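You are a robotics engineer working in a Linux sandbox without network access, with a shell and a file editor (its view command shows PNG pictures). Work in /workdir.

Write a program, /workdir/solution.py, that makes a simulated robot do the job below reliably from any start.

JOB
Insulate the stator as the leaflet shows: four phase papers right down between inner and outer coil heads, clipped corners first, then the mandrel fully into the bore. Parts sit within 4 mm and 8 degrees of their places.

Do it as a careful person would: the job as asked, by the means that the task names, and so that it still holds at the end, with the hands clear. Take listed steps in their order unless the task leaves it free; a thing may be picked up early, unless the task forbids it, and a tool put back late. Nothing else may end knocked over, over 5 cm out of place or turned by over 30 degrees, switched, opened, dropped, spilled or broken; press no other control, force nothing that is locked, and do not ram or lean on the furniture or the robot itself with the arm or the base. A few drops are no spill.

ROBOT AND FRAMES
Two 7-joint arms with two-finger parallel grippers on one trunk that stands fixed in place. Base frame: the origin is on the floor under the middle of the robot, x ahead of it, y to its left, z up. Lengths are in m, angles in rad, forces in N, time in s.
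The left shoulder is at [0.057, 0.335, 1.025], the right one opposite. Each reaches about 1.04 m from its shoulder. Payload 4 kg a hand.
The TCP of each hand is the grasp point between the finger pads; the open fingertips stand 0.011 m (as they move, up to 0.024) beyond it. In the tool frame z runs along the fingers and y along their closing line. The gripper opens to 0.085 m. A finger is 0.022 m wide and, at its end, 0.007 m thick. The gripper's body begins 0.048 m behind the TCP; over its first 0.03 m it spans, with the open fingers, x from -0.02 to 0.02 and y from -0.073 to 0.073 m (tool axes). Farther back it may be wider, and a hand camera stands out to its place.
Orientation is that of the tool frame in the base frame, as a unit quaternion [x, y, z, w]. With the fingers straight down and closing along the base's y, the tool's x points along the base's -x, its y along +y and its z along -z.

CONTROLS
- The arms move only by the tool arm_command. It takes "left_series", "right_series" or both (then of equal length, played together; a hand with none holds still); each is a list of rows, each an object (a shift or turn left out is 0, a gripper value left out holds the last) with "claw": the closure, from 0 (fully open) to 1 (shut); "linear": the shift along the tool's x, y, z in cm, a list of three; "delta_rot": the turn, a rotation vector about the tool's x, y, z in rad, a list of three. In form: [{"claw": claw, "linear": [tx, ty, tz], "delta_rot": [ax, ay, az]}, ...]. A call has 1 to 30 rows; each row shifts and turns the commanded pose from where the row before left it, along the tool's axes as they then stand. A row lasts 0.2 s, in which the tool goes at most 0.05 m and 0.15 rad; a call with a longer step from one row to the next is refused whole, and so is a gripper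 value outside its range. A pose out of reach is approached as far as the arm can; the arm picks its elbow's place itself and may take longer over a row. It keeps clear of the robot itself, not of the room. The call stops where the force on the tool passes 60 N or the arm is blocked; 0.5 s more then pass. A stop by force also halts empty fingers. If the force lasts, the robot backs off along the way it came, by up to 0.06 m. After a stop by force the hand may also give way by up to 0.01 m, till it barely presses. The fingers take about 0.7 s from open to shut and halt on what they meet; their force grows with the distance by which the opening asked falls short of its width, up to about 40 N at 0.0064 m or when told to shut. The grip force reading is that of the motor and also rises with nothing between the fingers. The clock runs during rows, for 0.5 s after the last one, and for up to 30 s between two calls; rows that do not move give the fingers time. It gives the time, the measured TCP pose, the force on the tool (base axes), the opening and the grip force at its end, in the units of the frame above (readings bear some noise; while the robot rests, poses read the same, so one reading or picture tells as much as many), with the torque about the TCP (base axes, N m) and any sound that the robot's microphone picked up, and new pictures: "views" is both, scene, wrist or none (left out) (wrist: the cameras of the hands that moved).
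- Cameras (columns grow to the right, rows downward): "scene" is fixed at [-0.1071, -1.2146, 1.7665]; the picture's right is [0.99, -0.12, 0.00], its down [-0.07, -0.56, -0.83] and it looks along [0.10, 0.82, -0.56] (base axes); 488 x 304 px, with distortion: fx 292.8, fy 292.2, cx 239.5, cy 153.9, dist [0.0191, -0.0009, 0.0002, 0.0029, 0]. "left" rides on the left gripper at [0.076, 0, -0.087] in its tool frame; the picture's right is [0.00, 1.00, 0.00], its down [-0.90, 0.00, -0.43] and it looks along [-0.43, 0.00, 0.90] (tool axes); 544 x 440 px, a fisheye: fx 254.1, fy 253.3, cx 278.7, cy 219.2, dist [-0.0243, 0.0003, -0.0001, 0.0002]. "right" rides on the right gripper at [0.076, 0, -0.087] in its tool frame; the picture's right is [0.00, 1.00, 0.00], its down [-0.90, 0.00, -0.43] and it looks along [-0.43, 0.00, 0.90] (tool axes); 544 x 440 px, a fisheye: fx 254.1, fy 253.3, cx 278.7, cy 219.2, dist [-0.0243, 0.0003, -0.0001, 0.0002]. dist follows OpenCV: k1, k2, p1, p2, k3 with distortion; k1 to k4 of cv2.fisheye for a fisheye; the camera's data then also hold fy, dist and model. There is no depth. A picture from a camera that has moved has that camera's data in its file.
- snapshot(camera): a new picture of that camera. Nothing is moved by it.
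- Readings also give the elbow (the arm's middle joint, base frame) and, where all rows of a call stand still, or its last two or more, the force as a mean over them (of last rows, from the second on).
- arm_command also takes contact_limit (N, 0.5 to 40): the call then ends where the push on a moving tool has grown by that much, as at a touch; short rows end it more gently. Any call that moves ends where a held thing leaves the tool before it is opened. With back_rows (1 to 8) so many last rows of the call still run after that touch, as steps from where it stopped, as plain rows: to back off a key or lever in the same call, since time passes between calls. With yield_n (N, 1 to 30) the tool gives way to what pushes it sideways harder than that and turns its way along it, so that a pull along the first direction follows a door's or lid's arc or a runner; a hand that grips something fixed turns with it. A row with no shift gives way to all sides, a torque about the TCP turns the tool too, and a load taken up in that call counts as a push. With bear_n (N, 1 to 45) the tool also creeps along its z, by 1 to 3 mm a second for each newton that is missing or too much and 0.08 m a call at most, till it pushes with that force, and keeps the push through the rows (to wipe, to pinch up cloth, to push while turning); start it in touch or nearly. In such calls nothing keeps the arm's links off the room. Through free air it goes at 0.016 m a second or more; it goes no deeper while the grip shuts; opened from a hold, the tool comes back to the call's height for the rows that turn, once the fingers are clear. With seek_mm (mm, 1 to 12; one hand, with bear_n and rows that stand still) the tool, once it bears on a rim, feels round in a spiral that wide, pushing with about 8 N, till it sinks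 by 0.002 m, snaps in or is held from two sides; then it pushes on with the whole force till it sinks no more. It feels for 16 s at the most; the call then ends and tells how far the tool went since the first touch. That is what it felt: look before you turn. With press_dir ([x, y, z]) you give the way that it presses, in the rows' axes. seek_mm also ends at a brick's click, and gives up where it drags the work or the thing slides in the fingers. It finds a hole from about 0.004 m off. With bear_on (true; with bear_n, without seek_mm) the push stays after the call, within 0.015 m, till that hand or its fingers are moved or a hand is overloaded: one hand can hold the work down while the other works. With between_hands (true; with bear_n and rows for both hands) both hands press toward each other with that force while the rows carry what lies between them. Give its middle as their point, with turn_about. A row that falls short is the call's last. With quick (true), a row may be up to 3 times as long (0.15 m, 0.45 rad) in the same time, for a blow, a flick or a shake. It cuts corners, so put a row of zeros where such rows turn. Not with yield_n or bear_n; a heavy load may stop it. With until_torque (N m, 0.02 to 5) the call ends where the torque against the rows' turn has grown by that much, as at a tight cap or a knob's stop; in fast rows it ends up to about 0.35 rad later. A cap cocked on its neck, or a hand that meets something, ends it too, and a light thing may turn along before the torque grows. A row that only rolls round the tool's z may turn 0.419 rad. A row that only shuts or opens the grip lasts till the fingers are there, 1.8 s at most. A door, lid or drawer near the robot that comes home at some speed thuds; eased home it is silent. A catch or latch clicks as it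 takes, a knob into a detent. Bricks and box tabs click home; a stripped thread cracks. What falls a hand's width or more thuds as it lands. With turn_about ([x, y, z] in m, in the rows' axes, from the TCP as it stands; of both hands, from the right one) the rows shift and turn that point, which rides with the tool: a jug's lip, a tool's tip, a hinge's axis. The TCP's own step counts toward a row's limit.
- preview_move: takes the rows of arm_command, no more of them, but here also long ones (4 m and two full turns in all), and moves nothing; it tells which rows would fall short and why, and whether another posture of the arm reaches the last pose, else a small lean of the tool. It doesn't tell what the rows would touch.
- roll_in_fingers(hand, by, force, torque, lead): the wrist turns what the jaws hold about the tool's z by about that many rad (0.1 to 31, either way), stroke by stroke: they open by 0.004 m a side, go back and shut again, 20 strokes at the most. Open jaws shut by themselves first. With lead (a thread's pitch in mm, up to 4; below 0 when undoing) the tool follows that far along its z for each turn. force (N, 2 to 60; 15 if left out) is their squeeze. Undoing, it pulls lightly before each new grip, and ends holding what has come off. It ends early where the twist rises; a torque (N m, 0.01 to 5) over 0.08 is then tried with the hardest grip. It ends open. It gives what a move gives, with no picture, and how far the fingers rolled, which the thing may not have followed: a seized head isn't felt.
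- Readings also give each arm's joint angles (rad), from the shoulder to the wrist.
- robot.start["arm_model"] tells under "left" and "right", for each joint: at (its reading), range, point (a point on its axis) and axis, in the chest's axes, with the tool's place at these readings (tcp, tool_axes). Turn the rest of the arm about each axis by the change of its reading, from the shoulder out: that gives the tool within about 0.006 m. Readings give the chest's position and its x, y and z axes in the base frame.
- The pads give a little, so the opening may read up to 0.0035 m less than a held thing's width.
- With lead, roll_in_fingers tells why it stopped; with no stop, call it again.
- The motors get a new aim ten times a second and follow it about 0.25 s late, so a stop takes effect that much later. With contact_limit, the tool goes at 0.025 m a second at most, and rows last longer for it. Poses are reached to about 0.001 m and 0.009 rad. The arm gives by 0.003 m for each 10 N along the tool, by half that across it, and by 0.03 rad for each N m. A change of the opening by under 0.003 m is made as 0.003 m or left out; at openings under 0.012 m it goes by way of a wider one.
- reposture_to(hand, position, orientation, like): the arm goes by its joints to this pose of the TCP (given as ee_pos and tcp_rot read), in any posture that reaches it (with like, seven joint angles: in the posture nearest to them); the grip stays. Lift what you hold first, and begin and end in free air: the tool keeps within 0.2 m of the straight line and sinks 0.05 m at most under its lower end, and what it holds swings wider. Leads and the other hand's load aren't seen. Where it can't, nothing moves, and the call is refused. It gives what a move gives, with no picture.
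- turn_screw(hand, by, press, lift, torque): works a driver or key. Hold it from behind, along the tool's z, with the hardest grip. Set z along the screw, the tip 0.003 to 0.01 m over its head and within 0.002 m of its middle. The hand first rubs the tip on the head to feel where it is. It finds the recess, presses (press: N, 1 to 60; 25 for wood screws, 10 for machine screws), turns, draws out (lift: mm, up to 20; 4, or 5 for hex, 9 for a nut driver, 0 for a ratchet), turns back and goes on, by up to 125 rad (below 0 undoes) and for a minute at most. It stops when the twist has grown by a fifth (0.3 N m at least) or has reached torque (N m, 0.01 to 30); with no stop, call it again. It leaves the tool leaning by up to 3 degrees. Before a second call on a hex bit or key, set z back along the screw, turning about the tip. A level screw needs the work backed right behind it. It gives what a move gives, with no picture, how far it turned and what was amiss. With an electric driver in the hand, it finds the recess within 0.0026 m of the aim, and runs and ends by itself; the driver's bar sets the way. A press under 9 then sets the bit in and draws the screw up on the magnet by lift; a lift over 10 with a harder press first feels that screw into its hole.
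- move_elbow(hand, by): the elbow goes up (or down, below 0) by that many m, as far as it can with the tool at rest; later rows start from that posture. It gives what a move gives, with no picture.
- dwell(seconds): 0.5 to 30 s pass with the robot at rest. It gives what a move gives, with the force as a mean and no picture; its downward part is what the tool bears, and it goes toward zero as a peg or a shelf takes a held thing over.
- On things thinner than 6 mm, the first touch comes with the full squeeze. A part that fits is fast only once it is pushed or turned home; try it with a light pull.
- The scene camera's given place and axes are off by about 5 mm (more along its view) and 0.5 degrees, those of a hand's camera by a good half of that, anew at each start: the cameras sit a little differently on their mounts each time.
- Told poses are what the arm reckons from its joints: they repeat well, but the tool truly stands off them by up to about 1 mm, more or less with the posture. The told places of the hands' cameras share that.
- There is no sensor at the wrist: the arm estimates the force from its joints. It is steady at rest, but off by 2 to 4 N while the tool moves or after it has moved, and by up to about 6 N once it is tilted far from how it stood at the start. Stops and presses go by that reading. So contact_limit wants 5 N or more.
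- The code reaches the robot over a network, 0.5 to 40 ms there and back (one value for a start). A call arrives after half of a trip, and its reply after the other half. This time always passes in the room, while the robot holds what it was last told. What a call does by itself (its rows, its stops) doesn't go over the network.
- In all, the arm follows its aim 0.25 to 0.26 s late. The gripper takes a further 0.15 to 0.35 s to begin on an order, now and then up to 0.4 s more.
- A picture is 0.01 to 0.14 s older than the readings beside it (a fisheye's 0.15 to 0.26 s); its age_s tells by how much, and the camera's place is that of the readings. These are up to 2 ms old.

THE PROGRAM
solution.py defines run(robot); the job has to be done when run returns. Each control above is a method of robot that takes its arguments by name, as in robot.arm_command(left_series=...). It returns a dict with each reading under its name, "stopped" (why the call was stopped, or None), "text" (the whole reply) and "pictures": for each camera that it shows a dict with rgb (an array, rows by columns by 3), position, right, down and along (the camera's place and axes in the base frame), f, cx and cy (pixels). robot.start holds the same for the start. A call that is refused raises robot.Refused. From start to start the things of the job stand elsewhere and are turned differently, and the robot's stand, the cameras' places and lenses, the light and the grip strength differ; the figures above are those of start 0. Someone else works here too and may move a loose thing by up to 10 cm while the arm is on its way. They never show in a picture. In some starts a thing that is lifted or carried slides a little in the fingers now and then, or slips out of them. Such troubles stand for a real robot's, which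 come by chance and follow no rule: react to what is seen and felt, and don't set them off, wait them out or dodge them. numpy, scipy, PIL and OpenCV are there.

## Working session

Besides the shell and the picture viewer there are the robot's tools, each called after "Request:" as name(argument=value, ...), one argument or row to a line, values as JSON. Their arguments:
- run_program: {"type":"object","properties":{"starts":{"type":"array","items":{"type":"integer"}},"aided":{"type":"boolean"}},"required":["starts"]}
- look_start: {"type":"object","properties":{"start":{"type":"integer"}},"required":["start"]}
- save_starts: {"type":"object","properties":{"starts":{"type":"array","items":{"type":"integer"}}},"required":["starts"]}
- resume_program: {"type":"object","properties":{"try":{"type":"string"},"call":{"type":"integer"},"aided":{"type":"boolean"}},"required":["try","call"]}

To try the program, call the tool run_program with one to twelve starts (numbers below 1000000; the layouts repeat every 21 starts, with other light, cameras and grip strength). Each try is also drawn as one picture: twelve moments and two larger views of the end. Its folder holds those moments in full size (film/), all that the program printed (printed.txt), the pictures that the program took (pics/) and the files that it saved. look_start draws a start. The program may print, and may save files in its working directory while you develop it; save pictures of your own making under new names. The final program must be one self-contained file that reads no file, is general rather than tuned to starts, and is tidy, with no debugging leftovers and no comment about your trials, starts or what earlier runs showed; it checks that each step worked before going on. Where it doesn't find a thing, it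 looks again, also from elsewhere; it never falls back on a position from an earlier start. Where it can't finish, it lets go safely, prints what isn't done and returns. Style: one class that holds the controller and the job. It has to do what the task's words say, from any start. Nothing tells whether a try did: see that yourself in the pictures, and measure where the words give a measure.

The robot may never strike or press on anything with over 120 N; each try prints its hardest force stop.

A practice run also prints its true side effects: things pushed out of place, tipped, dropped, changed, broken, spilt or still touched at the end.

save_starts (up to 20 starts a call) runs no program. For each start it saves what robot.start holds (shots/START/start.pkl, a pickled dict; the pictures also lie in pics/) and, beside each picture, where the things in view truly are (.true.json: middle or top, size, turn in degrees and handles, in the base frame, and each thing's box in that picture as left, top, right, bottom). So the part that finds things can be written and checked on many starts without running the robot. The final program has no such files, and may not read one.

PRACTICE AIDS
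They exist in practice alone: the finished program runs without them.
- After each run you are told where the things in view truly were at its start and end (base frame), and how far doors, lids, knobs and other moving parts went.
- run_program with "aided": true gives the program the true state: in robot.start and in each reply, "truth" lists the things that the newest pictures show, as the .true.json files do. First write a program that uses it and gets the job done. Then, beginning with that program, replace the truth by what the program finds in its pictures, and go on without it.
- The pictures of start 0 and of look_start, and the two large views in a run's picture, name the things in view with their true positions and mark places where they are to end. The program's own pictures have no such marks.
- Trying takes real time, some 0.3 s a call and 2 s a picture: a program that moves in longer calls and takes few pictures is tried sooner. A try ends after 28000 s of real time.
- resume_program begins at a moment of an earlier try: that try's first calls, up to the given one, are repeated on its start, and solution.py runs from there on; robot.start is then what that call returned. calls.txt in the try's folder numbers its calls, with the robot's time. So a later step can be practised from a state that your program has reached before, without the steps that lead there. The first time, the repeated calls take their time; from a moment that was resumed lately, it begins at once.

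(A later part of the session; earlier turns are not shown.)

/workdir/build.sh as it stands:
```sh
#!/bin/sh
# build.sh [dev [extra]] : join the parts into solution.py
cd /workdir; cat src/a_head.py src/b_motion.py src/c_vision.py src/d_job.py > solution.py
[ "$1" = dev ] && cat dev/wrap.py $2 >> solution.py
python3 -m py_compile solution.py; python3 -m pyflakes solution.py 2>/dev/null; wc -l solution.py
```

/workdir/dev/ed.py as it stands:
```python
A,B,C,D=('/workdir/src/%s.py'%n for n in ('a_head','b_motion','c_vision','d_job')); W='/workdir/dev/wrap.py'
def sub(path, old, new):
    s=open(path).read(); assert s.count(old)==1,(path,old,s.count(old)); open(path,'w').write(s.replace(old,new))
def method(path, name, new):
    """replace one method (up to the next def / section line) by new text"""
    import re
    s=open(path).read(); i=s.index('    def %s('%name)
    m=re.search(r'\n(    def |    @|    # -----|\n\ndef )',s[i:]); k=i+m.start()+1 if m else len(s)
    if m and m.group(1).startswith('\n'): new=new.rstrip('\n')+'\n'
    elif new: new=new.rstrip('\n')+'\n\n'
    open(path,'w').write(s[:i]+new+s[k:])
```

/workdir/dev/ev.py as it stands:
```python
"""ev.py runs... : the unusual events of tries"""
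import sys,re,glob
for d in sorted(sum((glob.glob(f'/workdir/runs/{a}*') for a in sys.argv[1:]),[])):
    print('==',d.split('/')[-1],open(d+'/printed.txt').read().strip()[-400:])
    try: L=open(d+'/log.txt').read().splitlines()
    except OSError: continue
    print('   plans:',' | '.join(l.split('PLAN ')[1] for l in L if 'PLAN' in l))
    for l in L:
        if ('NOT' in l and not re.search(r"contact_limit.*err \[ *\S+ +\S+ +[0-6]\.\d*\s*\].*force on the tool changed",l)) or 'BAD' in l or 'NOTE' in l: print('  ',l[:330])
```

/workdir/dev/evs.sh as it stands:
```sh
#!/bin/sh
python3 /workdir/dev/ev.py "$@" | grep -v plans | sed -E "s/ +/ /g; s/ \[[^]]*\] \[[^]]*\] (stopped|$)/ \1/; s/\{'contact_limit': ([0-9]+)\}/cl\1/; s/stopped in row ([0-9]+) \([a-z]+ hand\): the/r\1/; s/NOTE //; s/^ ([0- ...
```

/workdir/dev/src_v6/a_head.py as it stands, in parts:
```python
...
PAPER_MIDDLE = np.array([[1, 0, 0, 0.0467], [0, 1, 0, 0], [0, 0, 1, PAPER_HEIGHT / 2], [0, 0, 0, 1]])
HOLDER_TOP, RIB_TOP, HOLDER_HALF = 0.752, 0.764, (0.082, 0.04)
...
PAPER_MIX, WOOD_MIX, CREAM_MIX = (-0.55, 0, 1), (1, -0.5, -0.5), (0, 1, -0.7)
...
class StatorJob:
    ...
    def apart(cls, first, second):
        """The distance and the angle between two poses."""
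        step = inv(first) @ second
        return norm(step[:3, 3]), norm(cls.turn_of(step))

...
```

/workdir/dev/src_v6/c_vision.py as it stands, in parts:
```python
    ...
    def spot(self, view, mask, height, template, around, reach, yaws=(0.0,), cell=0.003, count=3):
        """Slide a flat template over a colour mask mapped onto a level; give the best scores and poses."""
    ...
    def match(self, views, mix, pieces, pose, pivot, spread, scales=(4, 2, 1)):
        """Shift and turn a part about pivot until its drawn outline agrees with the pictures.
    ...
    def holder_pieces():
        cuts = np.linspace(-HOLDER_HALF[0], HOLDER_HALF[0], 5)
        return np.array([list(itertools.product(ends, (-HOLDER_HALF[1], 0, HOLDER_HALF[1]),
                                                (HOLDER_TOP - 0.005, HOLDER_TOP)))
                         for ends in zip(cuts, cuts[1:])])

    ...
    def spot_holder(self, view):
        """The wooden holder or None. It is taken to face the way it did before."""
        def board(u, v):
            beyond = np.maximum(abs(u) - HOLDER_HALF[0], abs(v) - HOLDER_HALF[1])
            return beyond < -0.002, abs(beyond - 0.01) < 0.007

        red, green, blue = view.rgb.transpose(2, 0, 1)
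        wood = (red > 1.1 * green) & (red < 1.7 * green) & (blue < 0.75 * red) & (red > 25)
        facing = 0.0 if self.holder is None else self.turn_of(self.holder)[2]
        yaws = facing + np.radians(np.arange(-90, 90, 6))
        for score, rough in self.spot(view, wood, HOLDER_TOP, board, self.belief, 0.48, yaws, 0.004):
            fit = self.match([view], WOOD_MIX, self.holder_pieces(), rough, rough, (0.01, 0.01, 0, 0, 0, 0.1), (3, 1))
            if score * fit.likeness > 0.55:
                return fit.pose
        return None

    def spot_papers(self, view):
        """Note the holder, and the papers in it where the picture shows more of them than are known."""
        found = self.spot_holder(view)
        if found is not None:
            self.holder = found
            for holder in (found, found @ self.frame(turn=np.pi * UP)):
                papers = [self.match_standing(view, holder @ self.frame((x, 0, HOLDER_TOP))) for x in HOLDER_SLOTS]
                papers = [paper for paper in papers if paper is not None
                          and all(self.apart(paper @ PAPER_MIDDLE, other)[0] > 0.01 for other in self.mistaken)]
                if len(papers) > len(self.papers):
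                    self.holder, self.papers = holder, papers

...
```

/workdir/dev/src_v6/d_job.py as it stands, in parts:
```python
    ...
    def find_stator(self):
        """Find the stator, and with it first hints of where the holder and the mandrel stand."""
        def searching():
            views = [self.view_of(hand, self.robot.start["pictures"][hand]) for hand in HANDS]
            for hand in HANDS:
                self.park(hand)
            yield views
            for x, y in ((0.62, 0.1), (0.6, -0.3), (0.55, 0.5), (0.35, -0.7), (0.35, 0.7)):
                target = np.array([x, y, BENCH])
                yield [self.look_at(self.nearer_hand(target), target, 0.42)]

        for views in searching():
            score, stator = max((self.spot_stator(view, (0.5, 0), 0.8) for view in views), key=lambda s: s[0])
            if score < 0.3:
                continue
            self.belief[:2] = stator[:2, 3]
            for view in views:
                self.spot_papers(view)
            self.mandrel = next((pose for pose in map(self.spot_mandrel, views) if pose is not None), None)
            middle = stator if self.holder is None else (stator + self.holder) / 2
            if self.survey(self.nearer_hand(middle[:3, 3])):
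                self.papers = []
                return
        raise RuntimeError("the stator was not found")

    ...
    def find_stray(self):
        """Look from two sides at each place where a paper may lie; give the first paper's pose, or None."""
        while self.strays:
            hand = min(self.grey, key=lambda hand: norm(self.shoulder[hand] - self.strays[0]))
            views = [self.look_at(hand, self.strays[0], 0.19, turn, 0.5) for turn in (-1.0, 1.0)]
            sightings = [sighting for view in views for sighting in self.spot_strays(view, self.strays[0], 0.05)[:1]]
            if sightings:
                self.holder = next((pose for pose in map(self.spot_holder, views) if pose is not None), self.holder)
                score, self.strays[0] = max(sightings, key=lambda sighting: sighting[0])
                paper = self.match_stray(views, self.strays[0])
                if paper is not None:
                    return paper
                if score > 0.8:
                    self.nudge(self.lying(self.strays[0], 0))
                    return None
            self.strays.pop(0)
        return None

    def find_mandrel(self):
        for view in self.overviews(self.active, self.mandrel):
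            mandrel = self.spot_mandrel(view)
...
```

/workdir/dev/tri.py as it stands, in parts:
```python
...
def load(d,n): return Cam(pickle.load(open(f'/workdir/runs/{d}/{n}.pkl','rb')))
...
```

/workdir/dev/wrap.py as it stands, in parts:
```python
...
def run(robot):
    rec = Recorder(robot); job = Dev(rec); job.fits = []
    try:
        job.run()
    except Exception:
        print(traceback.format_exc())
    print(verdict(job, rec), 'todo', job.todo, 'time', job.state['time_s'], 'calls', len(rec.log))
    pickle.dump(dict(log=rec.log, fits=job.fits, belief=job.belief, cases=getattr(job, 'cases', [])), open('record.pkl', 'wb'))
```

```bash
cd /workdir && cat src/b_motion.py
```

```text
    # ---------------------------------------------------------------- moving the arms

    def pose(self, hand):
        turn = Rotation.from_quat(self.state[hand + "_tcp_rot"]).as_rotvec()
        return self.frame(self.state[hand + "_ee_pos"], turn)

    def posture(self, hand, tool):
        """The wrist's distance from the shoulder, its bend and its roll, with the elbow up."""
        wrist = tool[:3, 3] - WRIST_TO_TCP * tool[:3, 2] - self.shoulder[hand]
        distance = norm(wrist)
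        out = wrist / distance
        up = UP - out * out[2]
        cosine = min((UPPER_ARM ** 2 + distance ** 2 - FOREARM ** 2) / (2 * UPPER_ARM * distance), 1)
        forearm = (wrist - UPPER_ARM * (cosine * out + np.sqrt(1 - cosine ** 2) * up / norm(up))) @ tool[:3, :3]
        return distance, np.arccos(forearm[2] / norm(forearm)), np.arctan2(forearm[1], forearm[0])

    def strain(self, hand, tool, rise=0.0):
        """How awkward the pose is for the arm, also so much higher; huge where it is out of reach."""
        cost = 0.0
        for height in {0.0, rise}:
            distance, bend, roll = self.posture(hand, self.raised(tool, height))
            over = np.maximum([(distance - 0.66) / 0.04, (0.46 - distance) / 0.04, (0.65 - bend) / 0.2,
                               (bend - 1.7) / 0.15, (abs(roll) - 2.1) / 0.3], 0)
            beyond = not 0.36 < distance < REACH or not 0.2 < bend < 1.95 or abs(roll) > 2.85
            cost = max(cost, over @ over + 100 * beyond)
        return cost

    def crowding(self, tool, margin=0.0, mandrel_too=True):
        """How near the hand comes to the bench, the stator and the mandrel; huge where it is within the margin."""
        posts = [(self.stator, CORE_RADIUS + 0.002, CORE_TOP + PAPER_HEIGHT), (self.stator, PLATE_RADIUS, 0.79),
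                 (self.stator, np.inf, BENCH - 0.01)]
        if mandrel_too and self.mandrel is not None:
            middle = self.mandrel @ self.frame(0.05 * UP)
            posts.append((middle, MANDREL_STEPS[1][0], middle[2, 3] + 0.057))
        balls = self.placed(tool, HAND_BALLS[:, :3])
        room = min(np.min(np.hypot(np.maximum(norm(balls[:, :2] - post[:2, 3], axis=1) - radius, 0),
                                   np.maximum(balls[:, 2] - top, 0)) - HAND_BALLS[:, 3])
                   for post, radius, top in posts) - margin
        return (max(0.03 - room, 0) / 0.012) ** 2 + 100 * (room < 0.005)

    def relief(self, points, margin):
        """The height of whatever stands on the bench within the margin of these points."""
        x, y, _ = self.placed(inv(self.stator), points).T
        radius = np.hypot(x, y) - margin
        zones = [(radius < CORE_RADIUS, CORE_TOP + PAPER_HEIGHT), (radius < PLATE_RADIUS, PLATE_TOP),
                 ((radius < PLATE_RADIUS) & (np.cos(3 * np.arctan2(y, x)) < -0.85), CLAMP_TOP)]
        if self.holder is not None:
            u, v, _ = self.placed(inv(self.holder), points).T
            board = (abs(u) < HOLDER_HALF[0] + margin) & (abs(v) < HOLDER_HALF[1] + margin)
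            off_slot = abs(u - PAPER_RADIUS + v ** 2 / (2 * PAPER_RADIUS) - HOLDER_SLOTS[:, None]).min(0)
            zones += [(board, HOLDER_TOP), (board & (abs(v) < 0.033 + margin) & (off_slot < 0.007 + margin), RIB_TOP)]
        if self.mandrel is not None:
            zones.append((norm((points - self.mandrel[:3, 3])[:, :2], axis=1) < MANDREL_STEPS[1][0] + margin,
                          self.mandrel[2, 3] + MANDREL_STEPS[2][2]))
        return np.max([np.where(inside, top, BENCH) for inside, top in zones], 0)

    def hidden(self, target, eye):
        """Whether something stands between a camera and its target."""
        points = target + np.outer(np.arange(0.05, 0.2, 0.015), (eye - target) / norm(eye - target))
        return np.any(self.relief(points, 0.012) > points[:, 2])

    def headroom(self, tool, width=PINCH_WIDTH):
        """How far the hand, opened so wide, could sink before it touched anything."""
        fingers = [(x, side * (width / 2 + out), FINGER_TIP - back, radius) for out, back, radius in FINGER_BALLS
                   for side in (1, -1) for x in (-FINGER_WIDTH / 2, 0, FINGER_WIDTH / 2)]
        balls = np.r_[fingers, HAND_BALLS[3:] + (0, 0, 0, 0.003)]
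        centres = self.placed(tool, balls[:, :3])
        return np.min(centres[:, 2] - balls[:, 3] - self.relief(centres, balls[:, 3] + 0.001))

    def fingertip_height(self, tool):
        return self.placed(tool, [(side * FINGER_WIDTH / 2, 0, FINGER_TIP) for side in (1, -1)])[:, 2].min()

    def homeward(self, hand, point):
        """The heading from a point toward the hand's shoulder."""
        return np.arctan2(self.shoulder[hand][1] - point[1], self.shoulder[hand][0] - point[0])

    def within_reach(self, hand, tool):
        """The pose, drawn level toward the shoulder as far as the arm needs."""
        wrist = tool[:3, 3] - WRIST_TO_TCP * tool[:3, 2] - self.shoulder[hand]
        excess = max(1 - np.sqrt(REACH ** 2 - wrist[2] ** 2) / norm(wrist[:2]), 0)
        return self.frame(-excess * wrist * (1, 1, 0)) @ tool

    def line(self, start, goal, pace):
        distance, angle = self.apart(start, goal)
        count = int(max(distance / pace, angle / min(0.12, 10 * pace))) + 1
        return [self.between(start, goal, (row + 1) / count) for row in range(count)]

    def sweep(self, hand, start, goal, pace):
        """Poses from start to goal that turn the wrist the way that keeps it off its roll limit."""
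        def parts(tool):
            axis = np.cross(-UP, tool[:3, 2])
            swing = axis / (norm(axis) + 1e-12) * np.arctan2(norm(axis), -tool[2, 2])
            level = self.frame(turn=-swing) @ tool
            return np.r_[tool[:3, 3], swing, np.arctan2(-level[1, 0], -level[0, 0])]

        def nearest(angle, wanted):
            return angle + 2 * np.pi * np.round((wanted - angle) / (2 * np.pi))

        joint = self.state[hand + "_joint angles"][6] * (1 if hand == "right" else -1)
        roll = self.posture(hand, goal)[2] - nearest(self.posture(hand, start)[2], joint)
        first = parts(start)
        change = parts(goal) - first
        change[6] = nearest(change[6], roll)
        count = int(max(norm(change[:3]) / pace, norm(change[3:]) / 0.11)) + 1
        path = [start]
        for at in first + np.outer(np.arange(1, count + 1) / count, change):
            tool = self.within_reach(hand, self.frame(at[:3], at[3:6]) @ self.fingers_down(at[6]))
            path += self.line(path[-1], tool, 0.048)
        return path[1:]

    def play(self, hand, path, **options):
        """Run the tool through the poses; tell whether it got to the last one."""
        steps = [inv(before) @ after for before, after in zip([self.aim[hand]] + path, path)]
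        rows = [{"linear": (100 * step[:3, 3]).tolist(), "delta_rot": self.turn_of(step).tolist()}
                for step in steps]
        for first in range(0, len(rows), 30):
            self.state = self.robot.arm_command(**{hand + "_series": rows[first:first + 30]}, **options)
            if self.state["stopped"]:
                break
        here = self.pose(hand)
        distance, angle = self.apart(here, path[-1])
        arrived = not self.state["stopped"] and distance < 0.006 and angle < 0.04
        self.aim[hand] = self.between(path[-1], here, 0.4) if arrived else here
        return arrived

    def move(self, hand, goal, pace=0.02, **options):
        return self.play(hand, self.line(self.aim[hand], goal, pace), **options)

    def settle(self, hand, goal):
        """A short move that is repeated until the tool stands close to its goal."""
        for _ in range(3):
            arrived = self.move(hand, goal, 0.005)
            distance, angle = self.apart(self.pose(hand), goal)
            if not arrived or distance + 0.05 * angle < 0.001:
                break
        return arrived

    def twisted(self, hand):
        """Whether the elbow has swung far aside or the wrist has folded over."""
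        joints = self.state[hand + "_joint angles"]
        return abs(joints[2]) > 1.45 or joints[5] < 0

    def cruise(self, hand, goal, level, pace):
        """Go up to the level and across at or above it; tell whether the tool is then over the goal."""
        start = self.aim[hand]
        up, over = (self.within_reach(hand, self.raised(tool, max(level - tool[2, 3], 0))) for tool in (start, goal))
        arrived = self.play(hand, self.line(start, up, pace) + [up] + self.sweep(hand, up, over, pace))
        if self.state["stopped"]:
            return False
        if not arrived or self.twisted(hand):
            self.lift(hand, 0.05, 0.02)
            self.unwind(hand, self.raised(over, 0.05))
        distance, angle = self.apart(self.aim[hand], over)
        return distance < 0.07 and angle < 0.3

    def fly(self, hand, goal, level=0.96, pace=0.04):
        """Go over everything on the bench and down to the goal, if need be by way of the parking place."""
        above = self.cruise(hand, goal, level, pace)
        if not self.state["stopped"] and (not above or self.twisted(hand)):
            self.park(hand)
            above = self.cruise(hand, goal, level, pace)
        self.parked.discard(hand)
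        return above and self.move(hand, goal, 0.03)

    def unwind(self, hand, tool):
        """Go to the pose by the joints, so that the elbow ends up and no joint is near its limit."""
        roll = self.posture(hand, tool)[2] * (1 if hand == "right" else -1)
        with contextlib.suppress(self.robot.Refused):
            self.state = self.robot.reposture_to(hand=hand, position=tool[:3, 3].tolist(), like=EASY_JOINTS + [roll],
                                                 orientation=Rotation.from_matrix(tool[:3, :3]).as_quat().tolist())
        self.aim[hand] = self.pose(hand)

    def open_to(self, hand, width):
        row = {"claw": float(np.clip(1 - width / 0.085, 0, 1))}
        self.state = self.robot.arm_command(**{hand + "_series": [row, row]})

    def lift(self, hand, height, pace=0.01):
        self.move(hand, self.within_reach(hand, self.raised(self.aim[hand], height)), pace)

    def let_go(self, hand, width):
        self.open_to(hand, width)
        self.lift(hand, 0.04)

    def holds(self, hand, least, most):
        return least < self.state[hand + "_width"] < most and self.state[hand + "_grasp_force"] > 10

    def park(self, hand):
        """Take the hand up and out to its own side."""
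        place = self.shoulder[hand] + (0.33, 0.12 * np.sign(self.shoulder[hand][1]), 0.1)
        tool = self.frame(place) @ self.fingers_down(self.homeward(hand, place))
        self.cruise(hand, tool, 0.99, 0.04)
        self.parked.add(hand)
        if np.max(np.abs(np.subtract(self.state[hand + "_joint angles"], EASY_JOINTS + [0]))) > 1:
            self.unwind(hand, tool)

    def use(self, hand):
        """Make room for this hand."""
        if OTHER[hand] not in self.parked:
            self.park(OTHER[hand])
        self.active = hand

    def vantage(self, hand, target, distance, turn, slant):
        """A pose for a picture of the target, so slanted and turned so far from the hand's easiest heading."""
        choices = []
        for lean, share, back in itertools.product(np.radians(np.arange(0, 61, 5)), (1, 0.75, 0.5, 0), (0, 0.05, 0.1)):
            tool = self.fingers_down(self.homeward(hand, target) + share * turn, lean)
            tool[:3, 3] = target - self.placed(tool, CAMERA + (distance + back) * np.array([-0.13, 0, 0.99]))
            cost = ((lean - slant) / 0.3) ** 2 + 3 * (1 - share) + 40 * back + self.strain(hand, tool)
            tool = self.within_reach(hand, tool)
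            cost += self.crowding(tool, 0.03) + 10 * self.hidden(target, self.placed(tool, CAMERA))
            choices.append((cost, tool))
        return min(choices, key=lambda choice: choice[0])[1]

    def look_at(self, hand, target, distance, turn=0.0, slant=0.35):
        self.use(hand)
        self.fly(hand, self.vantage(hand, target, distance, turn, slant), level=0.94)
        return self.look(hand)

    def watch(self, hand):
        """Bring the idle hand's camera to look at the stator from its own side."""
        turn = 0.7 if hand == "right" else -0.7
        self.fly(hand, self.vantage(hand, np.r_[self.belief[:2], COIL_TOP], 0.36, turn, 1.0))
```

```bash
cd /workdir && cat > dev/e20.py <<'EOF'
import sys; sys.path.insert(0,'/workdir/dev')
from ed import *
sub(C,'''        for score, rough in self.spot(view, wood, HOLDER_TOP, board, self.belief, 0.48, yaws, 0.004):
            fit = self.match([view], WOOD_MIX, self.holder_pieces(), rough, rough, (0.01, 0.01, 0, 0, 0, 0.1), (3, 1))
            if score * fit.likeness > 0.55:
                return fit.pose
        return None
''','''        fits = []
        for score, rough in self.spot(view, wood, HOLDER_TOP, board, self.belief, 0.48, yaws, 0.004):
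            fit = self.match([view], WOOD_MIX, self.holder_pieces(), rough, rough, (0.01, 0.01, 0, 0, 0, 0.1), (3, 1))
            fits.append((score * fit.likeness - 0.5 * max(norm(rough[:2, 3] - self.belief[:2]), 0.26), fit.pose))
        merit, holder = max(fits, key=lambda fit: fit[0])
        return holder if merit > 0.42 else None
''')
sub(C,'''        """The wooden holder or None. It is taken to face the way it did before."""''',
'''        """The wooden holder near the stator, or None. It is taken to face the way it did before."""''')
sub(C,'''                          and all(self.apart(paper @ PAPER_MIDDLE, other)[0] > 0.01 for other in self.mistaken)]''',
'''                          and sum(self.apart(paper @ PAPER_MIDDLE, other)[0] < 0.01 for other in self.mistaken) < 2]''')
sub(D,'''                self.holder = next((pose for pose in map(self.spot_holder, views) if pose is not None), self.holder)
''','''                for view in views:
                    self.spot_papers(view)
                if self.papers:
                    return None
''')
sub(D,'''            self.strays.pop(0)
        return None

    def find_mandrel''','''            self.strays.pop(0)
        self.mistaken = []
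        return None

    def find_mandrel''')
sub(D,'''        """Look from two sides at each place where a paper may lie; give the first paper's pose, or None."""''',
'''        """Look from two sides at each place where a paper may lie; give the first fallen one's pose, or None."""''')
EOF
python3 dev/e20.py && ./build.sh dev && python3 - <<'EOF'
import pickle
L=pickle.load(open('/workdir/dev/layouts.pkl','rb'))
print(type(L)); 
try:
    k=list(L)[:1]; print(k, str(L[k[0]])[:600])
except Exception as e: print(str(L[0])[:600])
EOF
```

```text
1501 solution.py
<class 'dict'>
[0] {'stator': (0.658, -0.023), 'papers': [[0.528, 0.207], [0.565, 0.191], [0.601, 0.174], [0.638, 0.158]], 'yaw': -24.0, 'mandrel': [0.641, -0.29]}
```

```bash
cd /workdir && python3 - <<'EOF'
import pickle, numpy as np
L=pickle.load(open('/workdir/dev/layouts.pkl','rb'))
print([round(float(np.linalg.norm(np.mean(l['papers'],0)-l['stator'])),3) for l in L.values()])
print([round(float(np.linalg.norm(np.array(l['mandrel'])-l['stator'])),3) for l in L.values()])
EOF
```

```text
[0.219, 0.184, 0.259, 0.261, 0.226, 0.208, 0.19, 0.181, 0.185, 0.183, 0.251, 0.19, 0.245, 0.233, 0.244, 0.165, 0.162, 0.216, 0.194, 0.194, 0.211]
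[0.268, 0.172, 0.18, 0.212, 0.23, 0.255, 0.171, 0.263, 0.205, 0.238, 0.245, 0.201, 0.229, 0.214, 0.183, 0.182, 0.233, 0.188, 0.202, 0.207, 0.243]
```

Request:
run_program(
  starts=[213,225,221,222,223,224],
  aided=true,
)

```text
start 213: the program ran to its end; ended at 325 s after 207 calls; force stops 0; side effects: none; picture: runs/044_start213/film.png
truly, at the start (base frame, m): curved phase paper middle [0.624, 0.16, 0.77], turned 29.0 degrees; curved phase paper middle [0.659, 0.18, 0.77], turned 29.0 degrees; curved phase paper middle [0.694, 0.199, 0.77], turned 29.0 degrees; curved phase paper middle [0.728, 0.219, 0.77], turned 29.0 degrees; short stepped mandrel middle [0.543, -0.249, 0.793], turned -105.0 degrees; cream terminal board middle [0.61, 0.38, 0.751], turned -10.0 degrees; phase paper holder middle [0.675, 0.189, 0.752], turned 29.0 degrees
truly, at the end (base frame, m): curved phase paper middle [0.669, -0.117, 0.864], turned -91.0 degrees; curved phase paper middle [0.623, -0.07, 0.864], turned 179.0 degrees; curved phase paper middle [0.669, -0.023, 0.864], turned 91.0 degrees; curved phase paper middle [0.717, -0.07, 0.864], turned 0.0 degrees; short stepped mandrel middle [0.669, -0.069, 0.869], turned -144.0 degrees; brown spares mailer right front ear middle [0.516, 0.57, 0.741], turned to -0.0 degrees (shut 90.0, open 0.0); ball bearing middle [0.56, -0.54, 0.744], turned -90.0 degrees; brown spares mailer right inner wall middle [0.6, 0.498, 0.741], turned to 0.0 degrees (shut 90.0, open 0.0); cream terminal board middle [0.61, 0.38, 0.751], turned -10.0 degrees; brown spares mailer right wall top middle [0.6, 0.53, 0.741], turned to 0.0 degrees (shut 90.0, open 0.0); ball bearing middle [0.56, -0.61, 0.744],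 turned -90.0 degrees; brown spares mailer right outer wall middle [0.6, 0.562, 0.741], turned to -0.0 degrees (shut 90.0, open 0.0)
truly, parts that move: brown spares mailer right front ear turns from 90 (shut) to 0 (open) degrees: -0 at the start, -0 to -0 on the way, -0 at the end; brown spares mailer right inner wall turns from 90 (shut) to 0 (open) degrees: 0 at the start, 0 to 0 on the way, 0 at the end; brown spares mailer right wall top turns from 90 (shut) to 0 (open) degrees: 0 at the start, 0 to 0 on the way, 0 at the end; brown spares mailer right outer wall turns from 90 (shut) to 0 (open) degrees: -0 at the start, -0 to -0 on the way, -0 at the end; brown spares mailer right back ear turns from 90 (shut) to 0 (open) degrees: 0 at the start, 0 to 0 on the way, 0 at the end; brown spares mailer right lid wing turns from 90 (shut) to 0 (open) degrees: 0 at the start, 0 to 0 on the way, 0 at the end
ERR [0.3, 1.0, 0.3, 1.1] 1.5 todo [] time 325.3 calls 208

start 225: the program ran to its end; ended at 303 s after 203 calls; force stops 0; side effects: none; picture: runs/044_start225/film.png
truly, at the start (base frame, m): curved phase paper middle [0.696, -0.348, 0.77], turned -72.0 degrees; curved phase paper middle [0.708, -0.386, 0.77], turned -72.0 degrees; curved phase paper middle [0.721, -0.424, 0.77], turned -72.0 degrees; curved phase paper middle [0.733, -0.462, 0.77], turned -72.0 degrees; short stepped mandrel middle [0.506, -0.627, 0.793], turned -131.0 degrees
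truly, at the end (base frame, m): curved phase paper middle [0.598, -0.419, 0.864], turned 46.0 degrees; curved phase paper middle [0.533, -0.42, 0.864], turned 136.0 degrees; curved phase paper middle [0.534, -0.486, 0.864], turned -135.0 degrees; curved phase paper middle [0.599, -0.485, 0.864], turned -45.0 degrees; short stepped mandrel middle [0.566, -0.453, 0.869], turned -105.0 degrees
truly, parts that move: brown spares mailer right inner wall turns from 90 (shut) to 0 (open) degrees: 0 at the start, 0 to 0 on the way, 0 at the end
ERR [1.0, 2.0, 1.5, 1.1] 1.1 todo [] time 303.4 calls 204

start 221: the program ran to its end; ended at 336 s after 217 calls; force stops 0; side effects: none; picture: runs/044_start221/film.png
truly, at the start (base frame, m): curved phase paper middle [0.576, 0.229, 0.77], turned 11.0 degrees; curved phase paper middle [0.615, 0.236, 0.77], turned 11.0 degrees; curved phase paper middle [0.654, 0.244, 0.77], turned 11.0 degrees; curved phase paper middle [0.694, 0.251, 0.77], turned 11.0 degrees; short stepped mandrel middle [0.612, -0.114, 0.793], turned -101.0 degrees; ball bearing middle [0.61, -0.39, 0.744], turned -90.0 degrees; phase paper holder middle [0.633, 0.24, 0.752], turned 11.0 degrees
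truly, at the end (base frame, m): curved phase paper middle [0.721, 0.033, 0.864], turned -89.0 degrees; curved phase paper middle [0.674, 0.08, 0.864], turned 178.0 degrees; curved phase paper middle [0.72, 0.127, 0.864], turned 90.0 degrees; curved phase paper middle [0.766, 0.08, 0.864], turned 0.0 degrees; short stepped mandrel middle [0.72, 0.081, 0.869], turned -78.0 degrees; preload washer middle [0.61, -0.54, 0.759], turned -90.0 degrees; ball bearing middle [0.61, -0.46, 0.744], turned -90.0 degrees; ball bearing middle [0.61, -0.39, 0.744], turned -90.0 degrees; washer rest middle [0.61, -0.54, 0.749], turned -90.0 degrees
truly, parts that move: brown spares mailer right inner wall turns from 90 (shut) to 0 (open) degrees: 0 at the start, 0 to 0 on the way, 0 at the end; brown spares mailer right wall top turns from 90 (shut) to 0 (open) degrees: 0 at the start, 0 to 0 on the way, 0 at the end
ERR [0.7, 1.1, 0.7, 0.3] 1.1 todo [] time 336.4 calls 218

start 222: the program ran to its end; ended at 315 s after 198 calls; force stops 0; side effects: none; picture: runs/044_start222/film.png
truly, at the start (base frame, m): curved phase paper middle [0.621, 0.19, 0.77], turned 29.0 degrees; curved phase paper middle [0.656, 0.209, 0.77], turned 29.0 degrees; curved phase paper middle [0.691, 0.228, 0.77], turned 29.0 degrees; curved phase paper middle [0.726, 0.248, 0.77], turned 29.0 degrees; short stepped mandrel middle [0.709, -0.25, 0.793], turned 26.0 degrees; cream terminal board middle [0.61, 0.43, 0.751], turned -10.0 degrees; phase paper holder middle [0.672, 0.218, 0.752], turned 29.0 degrees; brown spares mailer right inner wall middle [0.6, 0.548, 0.741], turned to 0.0 degrees (shut 90.0, open 0.0)
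truly, at the end (base frame, m): curved phase paper middle [0.67, -0.067, 0.864], turned -90.0 degrees; curved phase paper middle [0.623, -0.02, 0.864], turned 179.0 degrees; curved phase paper middle [0.669, 0.026, 0.864], turned 90.0 degrees; curved phase paper middle [0.717, -0.022, 0.864], turned -1.0 degrees; short stepped mandrel middle [0.67, -0.021, 0.869], turned 49.0 degrees; ball bearing middle [0.56, -0.49, 0.744], turned -90.0 degrees; ball bearing middle [0.56, -0.56, 0.744], turned -90.0 degrees; cream terminal board middle [0.61, 0.43, 0.751], turned -10.0 degrees; brown spares mailer right front ear middle [0.516, 0.62, 0.741], turned to -0.0 degrees (shut 90.0, open 0.0); preload washer middle [0.56, -0.64, 0.759], turned -90.0 degrees; brown spares mailer right inner wall middle [0.6, 0.548, 0.741], turned to 0.0 degrees (shut 90.0, open 0.0)
truly, parts that move: brown spares mailer right inner wall turns from 90 (shut) to 0 (open) degrees: 0 at the start, 0 to 0 on the way, 0 at the end; brown spares mailer right front ear turns from 90 (shut) to 0 (open) degrees: -0 at the start, -0 to -0 on the way, -0 at the end; brown spares mailer right wall top turns from 90 (shut) to 0 (open) degrees: 0 at the start, 0 to 0 on the way, 0 at the end; brown spares mailer right outer wall turns from 90 (shut) to 0 (open) degrees: -0 at the start, -0 to -0 on the way, -0 at the end; brown spares mailer right back ear turns from 90 (shut) to 0 (open) degrees: 0 at the start, 0 to 0 on the way, 0 at the end; brown spares mailer right lid wing turns from 90 (shut) to 0 (open) degrees: 0 at the start, 0 to 0 on the way, 0 at the end
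ERR [0.3, 0.3, 1.9, 1.4] 1.1 todo [] time 314.5 calls 199

start 223: the program ran to its end; ended at 337 s after 218 calls; force stops 0; side effects: none; picture: runs/044_start223/film.png
truly, at the start (base frame, m): curved phase paper middle [0.651, 0.266, 0.77], turned -14.0 degrees; curved phase paper middle [0.689, 0.257, 0.77], turned -14.0 degrees; curved phase paper middle [0.728, 0.247, 0.77], turned -14.0 degrees; curved phase paper middle [0.767, 0.238, 0.77], turned -14.0 degrees; short stepped mandrel middle [0.642, -0.154, 0.793], turned -105.0 degrees
truly, at the end (base frame, m): curved phase paper middle [0.768, 0.076, 0.864], turned 92.0 degrees; curved phase paper middle [0.724, 0.03, 0.864], turned 179.0 degrees; curved phase paper middle [0.771, -0.017, 0.864], turned -89.0 degrees; curved phase paper middle [0.817, 0.029, 0.864], turned 1.0 degrees; short stepped mandrel middle [0.77, 0.03, 0.869], turned -115.0 degrees
truly, parts that move: brown spares mailer right inner wall turns from 90 (shut) to 0 (open) degrees: 0 at the start, 0 to 0 on the way, 0 at the end; brown spares mailer right wall top turns from 90 (shut) to 0 (open) degrees: 0 at the start, 0 to 0 on the way, 0 at the end; brown spares mailer right outer wall turns from 90 (shut) to 0 (open) degrees: -0 at the start, -0 to -0 on the way, -0 at the end; brown spares mailer right front ear turns from 90 (shut) to 0 (open) degrees: -0 at the start, -0 to -0 on the way, -0 at the end; brown spares mailer right back ear turns from 90 (shut) to 0 (open) degrees: 0 at the start, 0 to 0 on the way, 0 at the end; brown spares mailer right lid wing turns from 90 (shut) to 0 (open) degrees: 0 at the start, 0 to 0 on the way, 0 at the end
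ERR [0.7, 1.1, 1.0, 2.2] 0.5 todo [] time 336.9 calls 219

start 224: the program ran to its end; ended at 298 s after 187 calls; force stops 0; side effects: none; picture: runs/044_start224/film.png
truly, at the start (base frame, m): curved phase paper middle [0.564, 0.156, 0.77], turned 19.0 degrees; curved phase paper middle [0.602, 0.169, 0.77], turned 19.0 degrees; curved phase paper middle [0.64, 0.182, 0.77], turned 19.0 degrees; curved phase paper middle [0.678, 0.195, 0.77], turned 19.0 degrees; short stepped mandrel middle [0.717, -0.214, 0.793], turned -70.0 degrees; phase paper holder middle [0.619, 0.175, 0.752], turned 19.0 degrees; cream terminal board middle [0.56, 0.38, 0.751], turned -10.0 degrees
truly, at the end (base frame, m): curved phase paper middle [0.62, -0.024, 0.864], turned 91.0 degrees; curved phase paper middle [0.667, -0.069, 0.864], turned 1.0 degrees; curved phase paper middle [0.622, -0.117, 0.864], turned -90.0 degrees; curved phase paper middle [0.573, -0.07, 0.864], turned 180.0 degrees; short stepped mandrel middle [0.62, -0.069, 0.869], turned -48.0 degrees; brown spares mailer right front ear middle [0.466, 0.57, 0.741], turned to -0.0 degrees (shut 90.0, open 0.0); ball bearing middle [0.51, -0.54, 0.744], turned -90.0 degrees; brown spares mailer right inner wall middle [0.55, 0.498, 0.741], turned to 0.0 degrees (shut 90.0, open 0.0); cream terminal board middle [0.56, 0.38, 0.751], turned -10.0 degrees; brown spares mailer right wall top middle [0.55, 0.53, 0.741], turned to 0.0 degrees (shut 90.0, open 0.0); ball bearing middle [0.51, -0.61, 0.744], turned -90.0 degrees; brown spares mailer right outer wall middle [0.55, 0.562, 0.741], turned to -0.0 degrees (shut 90.0, open 0.0); brass spacer middle [0.6, -0.53, 0.744],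 turned -90.0 degrees
truly, parts that move: brown spares mailer right front ear turns from 90 (shut) to 0 (open) degrees: -0 at the start, -0 to -0 on the way, -0 at the end; brown spares mailer right inner wall turns from 90 (shut) to 0 (open) degrees: 0 at the start, 0 to 0 on the way, 0 at the end; brown spares mailer right wall top turns from 90 (shut) to 0 (open) degrees: 0 at the start, 0 to 0 on the way, 0 at the end; brown spares mailer right outer wall turns from 90 (shut) to 0 (open) degrees: -0 at the start, -0 to -0 on the way, -0 at the end; brown spares mailer right back ear turns from 90 (shut) to 0 (open) degrees: 0 at the start, 0 to 0 on the way, 0 at the end; brown spares mailer right lid wing turns from 90 (shut) to 0 (open) degrees: 0 at the start, 0 to 0 on the way, 0 at the end
ERR [0.3, 2.0, 1.0, 0.7] 1.1 todo [] time 297.6 calls 188
```

```bash
cd /workdir && cat dev/x_drop.py; echo ------; cat dev/x_stray.py | head -30; echo -----; cat dev/x_lay.py | head -30; sh dev/evs.sh 044 | head -40
```

```text
def run(robot):
    rec = Recorder(robot); job = s = Dev(rec); job.fits = []
    rng = np.random.default_rng(int(abs(robot.start['pictures']['left']['position'][0]) * 1e7))
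    try:
        s.find_stator(); s.find_papers()
        for gap in GAPS:
            hand, grip = s.take_paper(gap)
            goal = s.raised(s.seat(gap) @ grip, 0.035); start = s.aim[hand]; level = 0.94
            up, over = (s.within_reach(hand, s.raised(tool, max(level - tool[2, 3], 0))) for tool in (start, goal))
            path = s.line(start, up, 0.03) + [up] + s.sweep(hand, up, over, 0.03) + [over]
            n = int(rng.integers(2, min(20, len(path) - 3)))
            steps = [inv(a) @ b for a, b in zip([start] + path, path[:n + 4])]
            rows = [{"linear": (100 * st[:3, 3]).tolist(), "delta_rot": s.turn_of(st).tolist(), 'claw': 1.0 if i < n else 0.92} for i, st in enumerate(steps)]
            s.state = rec.arm_command(**{hand + '_series': rows}); s.aim[hand] = s.pose(hand)
            at = s.aim[hand][:3, 3].copy()
            s.open_to(hand, 0.085)
            s.look_at(hand, np.r_[at[:2], BENCH], 0.33)
            known = getattr(s, 'known', []) + [s.placed(p, (0.0467, 0, 0.018)) for p in s.papers]
            T = [t for t in rec.truth if 'curved' in t['name'] and all(norm(np.array(t['centre']) - k) > 0.008 for k in known)]
            s.say('DROP', gap, 'row', n, 'of', len(path), 'at', at.round(3), [(t['centre'], t['yaw'], t['tilt'], t['foot_top_z']) for t in T], 'r %.3f' % (norm(np.array(T[0]['centre'][:2]) - s.belief[:2]) if T else 0))
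            s.known = getattr(s, 'known', []) + [np.array(t['centre']) for t in T]
            if T:
                for turn in (-1.0, 1.0):
                    s.look_at(hand, np.array(T[0]['centre']), 0.2, turn)
                s.say('SHOTS', len(rec.log) - 1)
            s.todo.remove(gap)
    except Exception:
        print(traceback.format_exc()[-200:])
    pickle.dump(dict(log=rec.log, fits=job.fits, belief=job.belief), open('record.pkl', 'wb'))
------

def run(robot):
    rec = Recorder(robot); job = s = Dev(rec); job.fits = []
    rng = np.random.default_rng(int(abs(robot.start['pictures']['left']['rgb'].astype(float).sum())) + SEED); out = []
    try:
        s.find_stator()
        for gap in list(GAPS)[:3]: s.insulate(gap)
        if not s.papers: s.find_papers()
        for k in range(COUNT):
            taken = None
            for _ in range(3):
                if k: s.papers = [s.seat('left')]
                elif not s.papers: s.find_papers()
                if not s.papers: s.insulate('left'); s.papers = [s.seat('left')]
                if 'left' not in s.todo: s.todo.insert(0, 'left')
                taken = s.take_paper('left')
                if taken: break
            hand, grip = taken; s.lift(hand, 0.04)
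            if not s.holds_paper(hand): continue
            slot = s.holder @ s.frame((rng.choice(HOLDER_SLOTS) + 0.048, 0, 0)); share = rng.uniform(0.05, 0.75)
            at = (1 - share) * slot[:2, 3] + share * (s.seat('left') @ PAPER_MIDDLE)[:2, 3]
            tools = [s.upright(*at, 0.935, a) @ inv(PAPER_MIDDLE) @ grip for a in rng.uniform(0, 7, 30)]
            tool = next((t for t in tools if s.strain(hand, t) < 3), tools[0])
            s.fly(hand, tool); s.say('NOTE ---- DROP', k, at)
            s.state = rec.arm_command(**{hand + '_series': [dict(claw=0.9, linear=rng.normal(0, 0.4, 3).tolist(), delta_rot=rng.normal(0, 0.03, 3).tolist())] * 5}); s.aim[hand] = s.pose(hand)
            s.papers = []; s.strays = []; t0 = s.state['time_s']
            if 'left' not in s.todo: s.todo.insert(0, 'left')
            try: s.insulate('left')
            except RuntimeError as e: out.append('FAIL ' + str(e)); break
            out.append('ok %ds %s' % (s.state['time_s'] - t0, verdict(s, rec).split()[4][:-1])); s.say('NOTE', out[-1])
-----

def lay(s, x, y, boat, yaw=None):
    """development only: lay a paper flat on the bench"""
    hand, grip = s.take_paper('near')
    s.lift(hand, 0.03, 0.006)
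    best = None
    for a in np.radians(np.arange(0, 360, 15)) if yaw is None else [yaw]:
        paper = s.upright(x, y, BENCH + 0.006, a) @ s.frame(turn=(0, 0.5 if boat else -0.5, 0)) @ s.frame((-0.048, 0, 0))
        tool = paper @ grip
        c = s.strain(hand, tool, 0.1) + s.crowding(tool)
        if best is None or c < best[0]: best = c, tool
    s.fly(hand, s.raised(best[1], 0.004)); s.open_to(hand, 0.06); s.lift(hand, 0.06)
    s.look_at(hand, np.r_[x, y, BENCH], 0.2)
    T = min((t for t in s.robot.truth if 'curved' in t['name']), key=lambda t: norm(np.array(t['centre'][:2]) - (x, y)))
    s.say('LAID', T['centre'], T['yaw'], T['tilt'], T['foot_top_z'])
    return hand, np.array(T['centre'])

def truth_near(s, p):
    T = min((t for t in s.robot.truth if 'curved' in t['name']), key=lambda t: norm(np.array(t['centre']) - p))
    return T['centre'], T['yaw'], T['tilt'], T['foot_top_z']
== 044_start213 ERR [0.3, 1.0, 0.3, 1.1] 1.5 todo [] time 325.3 calls 208
139 inspect failed left 0
200 play right 20 cl14 NOT [ 0.668 -0.071 0.9 ] err [1.4 1.5 7.3] 0.005 [-1.8, -2.0, 8.9] 0.0421 
202 play right 5 NOT [ 0.669 -0.07 0.947] err [-0.8 -0.8 -7.7] 0.007 [-0.2, -0.9, -0.7] 0.0605 
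== 044_start221 ERR [0.7, 1.1, 0.7, 0.3] 1.1 todo [] time 336.4 calls 218
105 grip off [-6. 1. 13.] lean 40 tip 29.2
132 inspect failed far 1
145 shift far [-0.2 -2.6 0. ]
209 play left 20 cl14 NOT [0.719 0.08 0.9 ] err [1. 0.1 7.3] 0.007 [0.5, -1.0, 5.2] 0.042 
211 play left 4 NOT [0.72 0.08 0.947] err [-0.6 0.6 -6.3] 0.009 [0.1, -0.2, 0.6] 0.0605 
== 044_start222 ERR [0.3, 0.3, 1.9, 1.4] 1.1 todo [] time 314.5 calls 199
85 grip off [ 1. -2. 2.] lean 18 tip 16.6
191 play right 20 cl14 NOT [ 0.669 -0.022 0.9 ] err [0.9 0.5 7.4] 0.006 [0.9, -0.6, 4.4] 0.0419 
193 play right 5 NOT [ 0.67 -0.021 0.947] err [-1. -0.3 -6.9] 0.003 [-0.6, -1.2, 0.4] 0.0604 
== 044_start223 ERR [0.7, 1.1, 1.0, 2.2] 0.5 todo [] time 336.9 calls 219
60 inspect failed near 1
71 shift near [ 0.4 -2.3 0. ]
211 play left 20 cl14 NOT [0.771 0.029 0.902] err [0.2 0.2 7.2] 0.008 [4.0, 1.5, 4.9] 0.0416 
213 play left 4 NOT [0.771 0.029 0.949] err [-1. 0. -6.8] 0.003 [3.7, -0.7, 0.7] 0.0604 
== 044_start224 ERR [0.3, 2.0, 1.0, 0.7] 1.1 todo [] time 297.6 calls 188
179 play right 20 cl14 NOT [ 0.619 -0.07 0.901] err [1.4 1.1 6.5] 0.012 [-0.2, -1.4, 7.4] 0.0415 
== 044_start225 ERR [1.0, 2.0, 1.5, 1.1] 1.1 todo [] time 303.4 calls 204
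152 inspect failed left 1
164 shift left [-3. 1.8 0. ]
196 play right 20 cl14 NOT [ 0.564 -0.452 0.899] err [ 1.6 -0.8 7.7] 0.006 [-0.5, -1.0, 7.5] 0.0416 
198 play right 5 NOT [ 0.565 -0.453 0.947] err [-1. 0.1 -6.2] 0.002 [-3.7, -1.2, -1.5] 0.0604 
```

```bash
cd /workdir && sed -n 30,50p dev/x_stray.py; ./build.sh dev dev/x_stray.py; printf '\nSEED, COUNT = 5, 2\n' >> solution.py; grep -n "^SEED\|^COUNT" solution.py
```

```text
            out.append('ok %ds %s' % (s.state['time_s'] - t0, verdict(s, rec).split()[4][:-1])); s.say('NOTE', out[-1])
        if 'left' not in s.todo: s.review_papers(); out.append(verdict(s, rec))
    except Exception:
        print(traceback.format_exc()[-400:])
    print(out)
    pickle.dump(dict(log=rec.log, fits=job.fits, belief=job.belief, cases=getattr(job, 'cases', [])), open('record.pkl', 'wb'))
1536 solution.py
1538:SEED, COUNT = 5, 2
```

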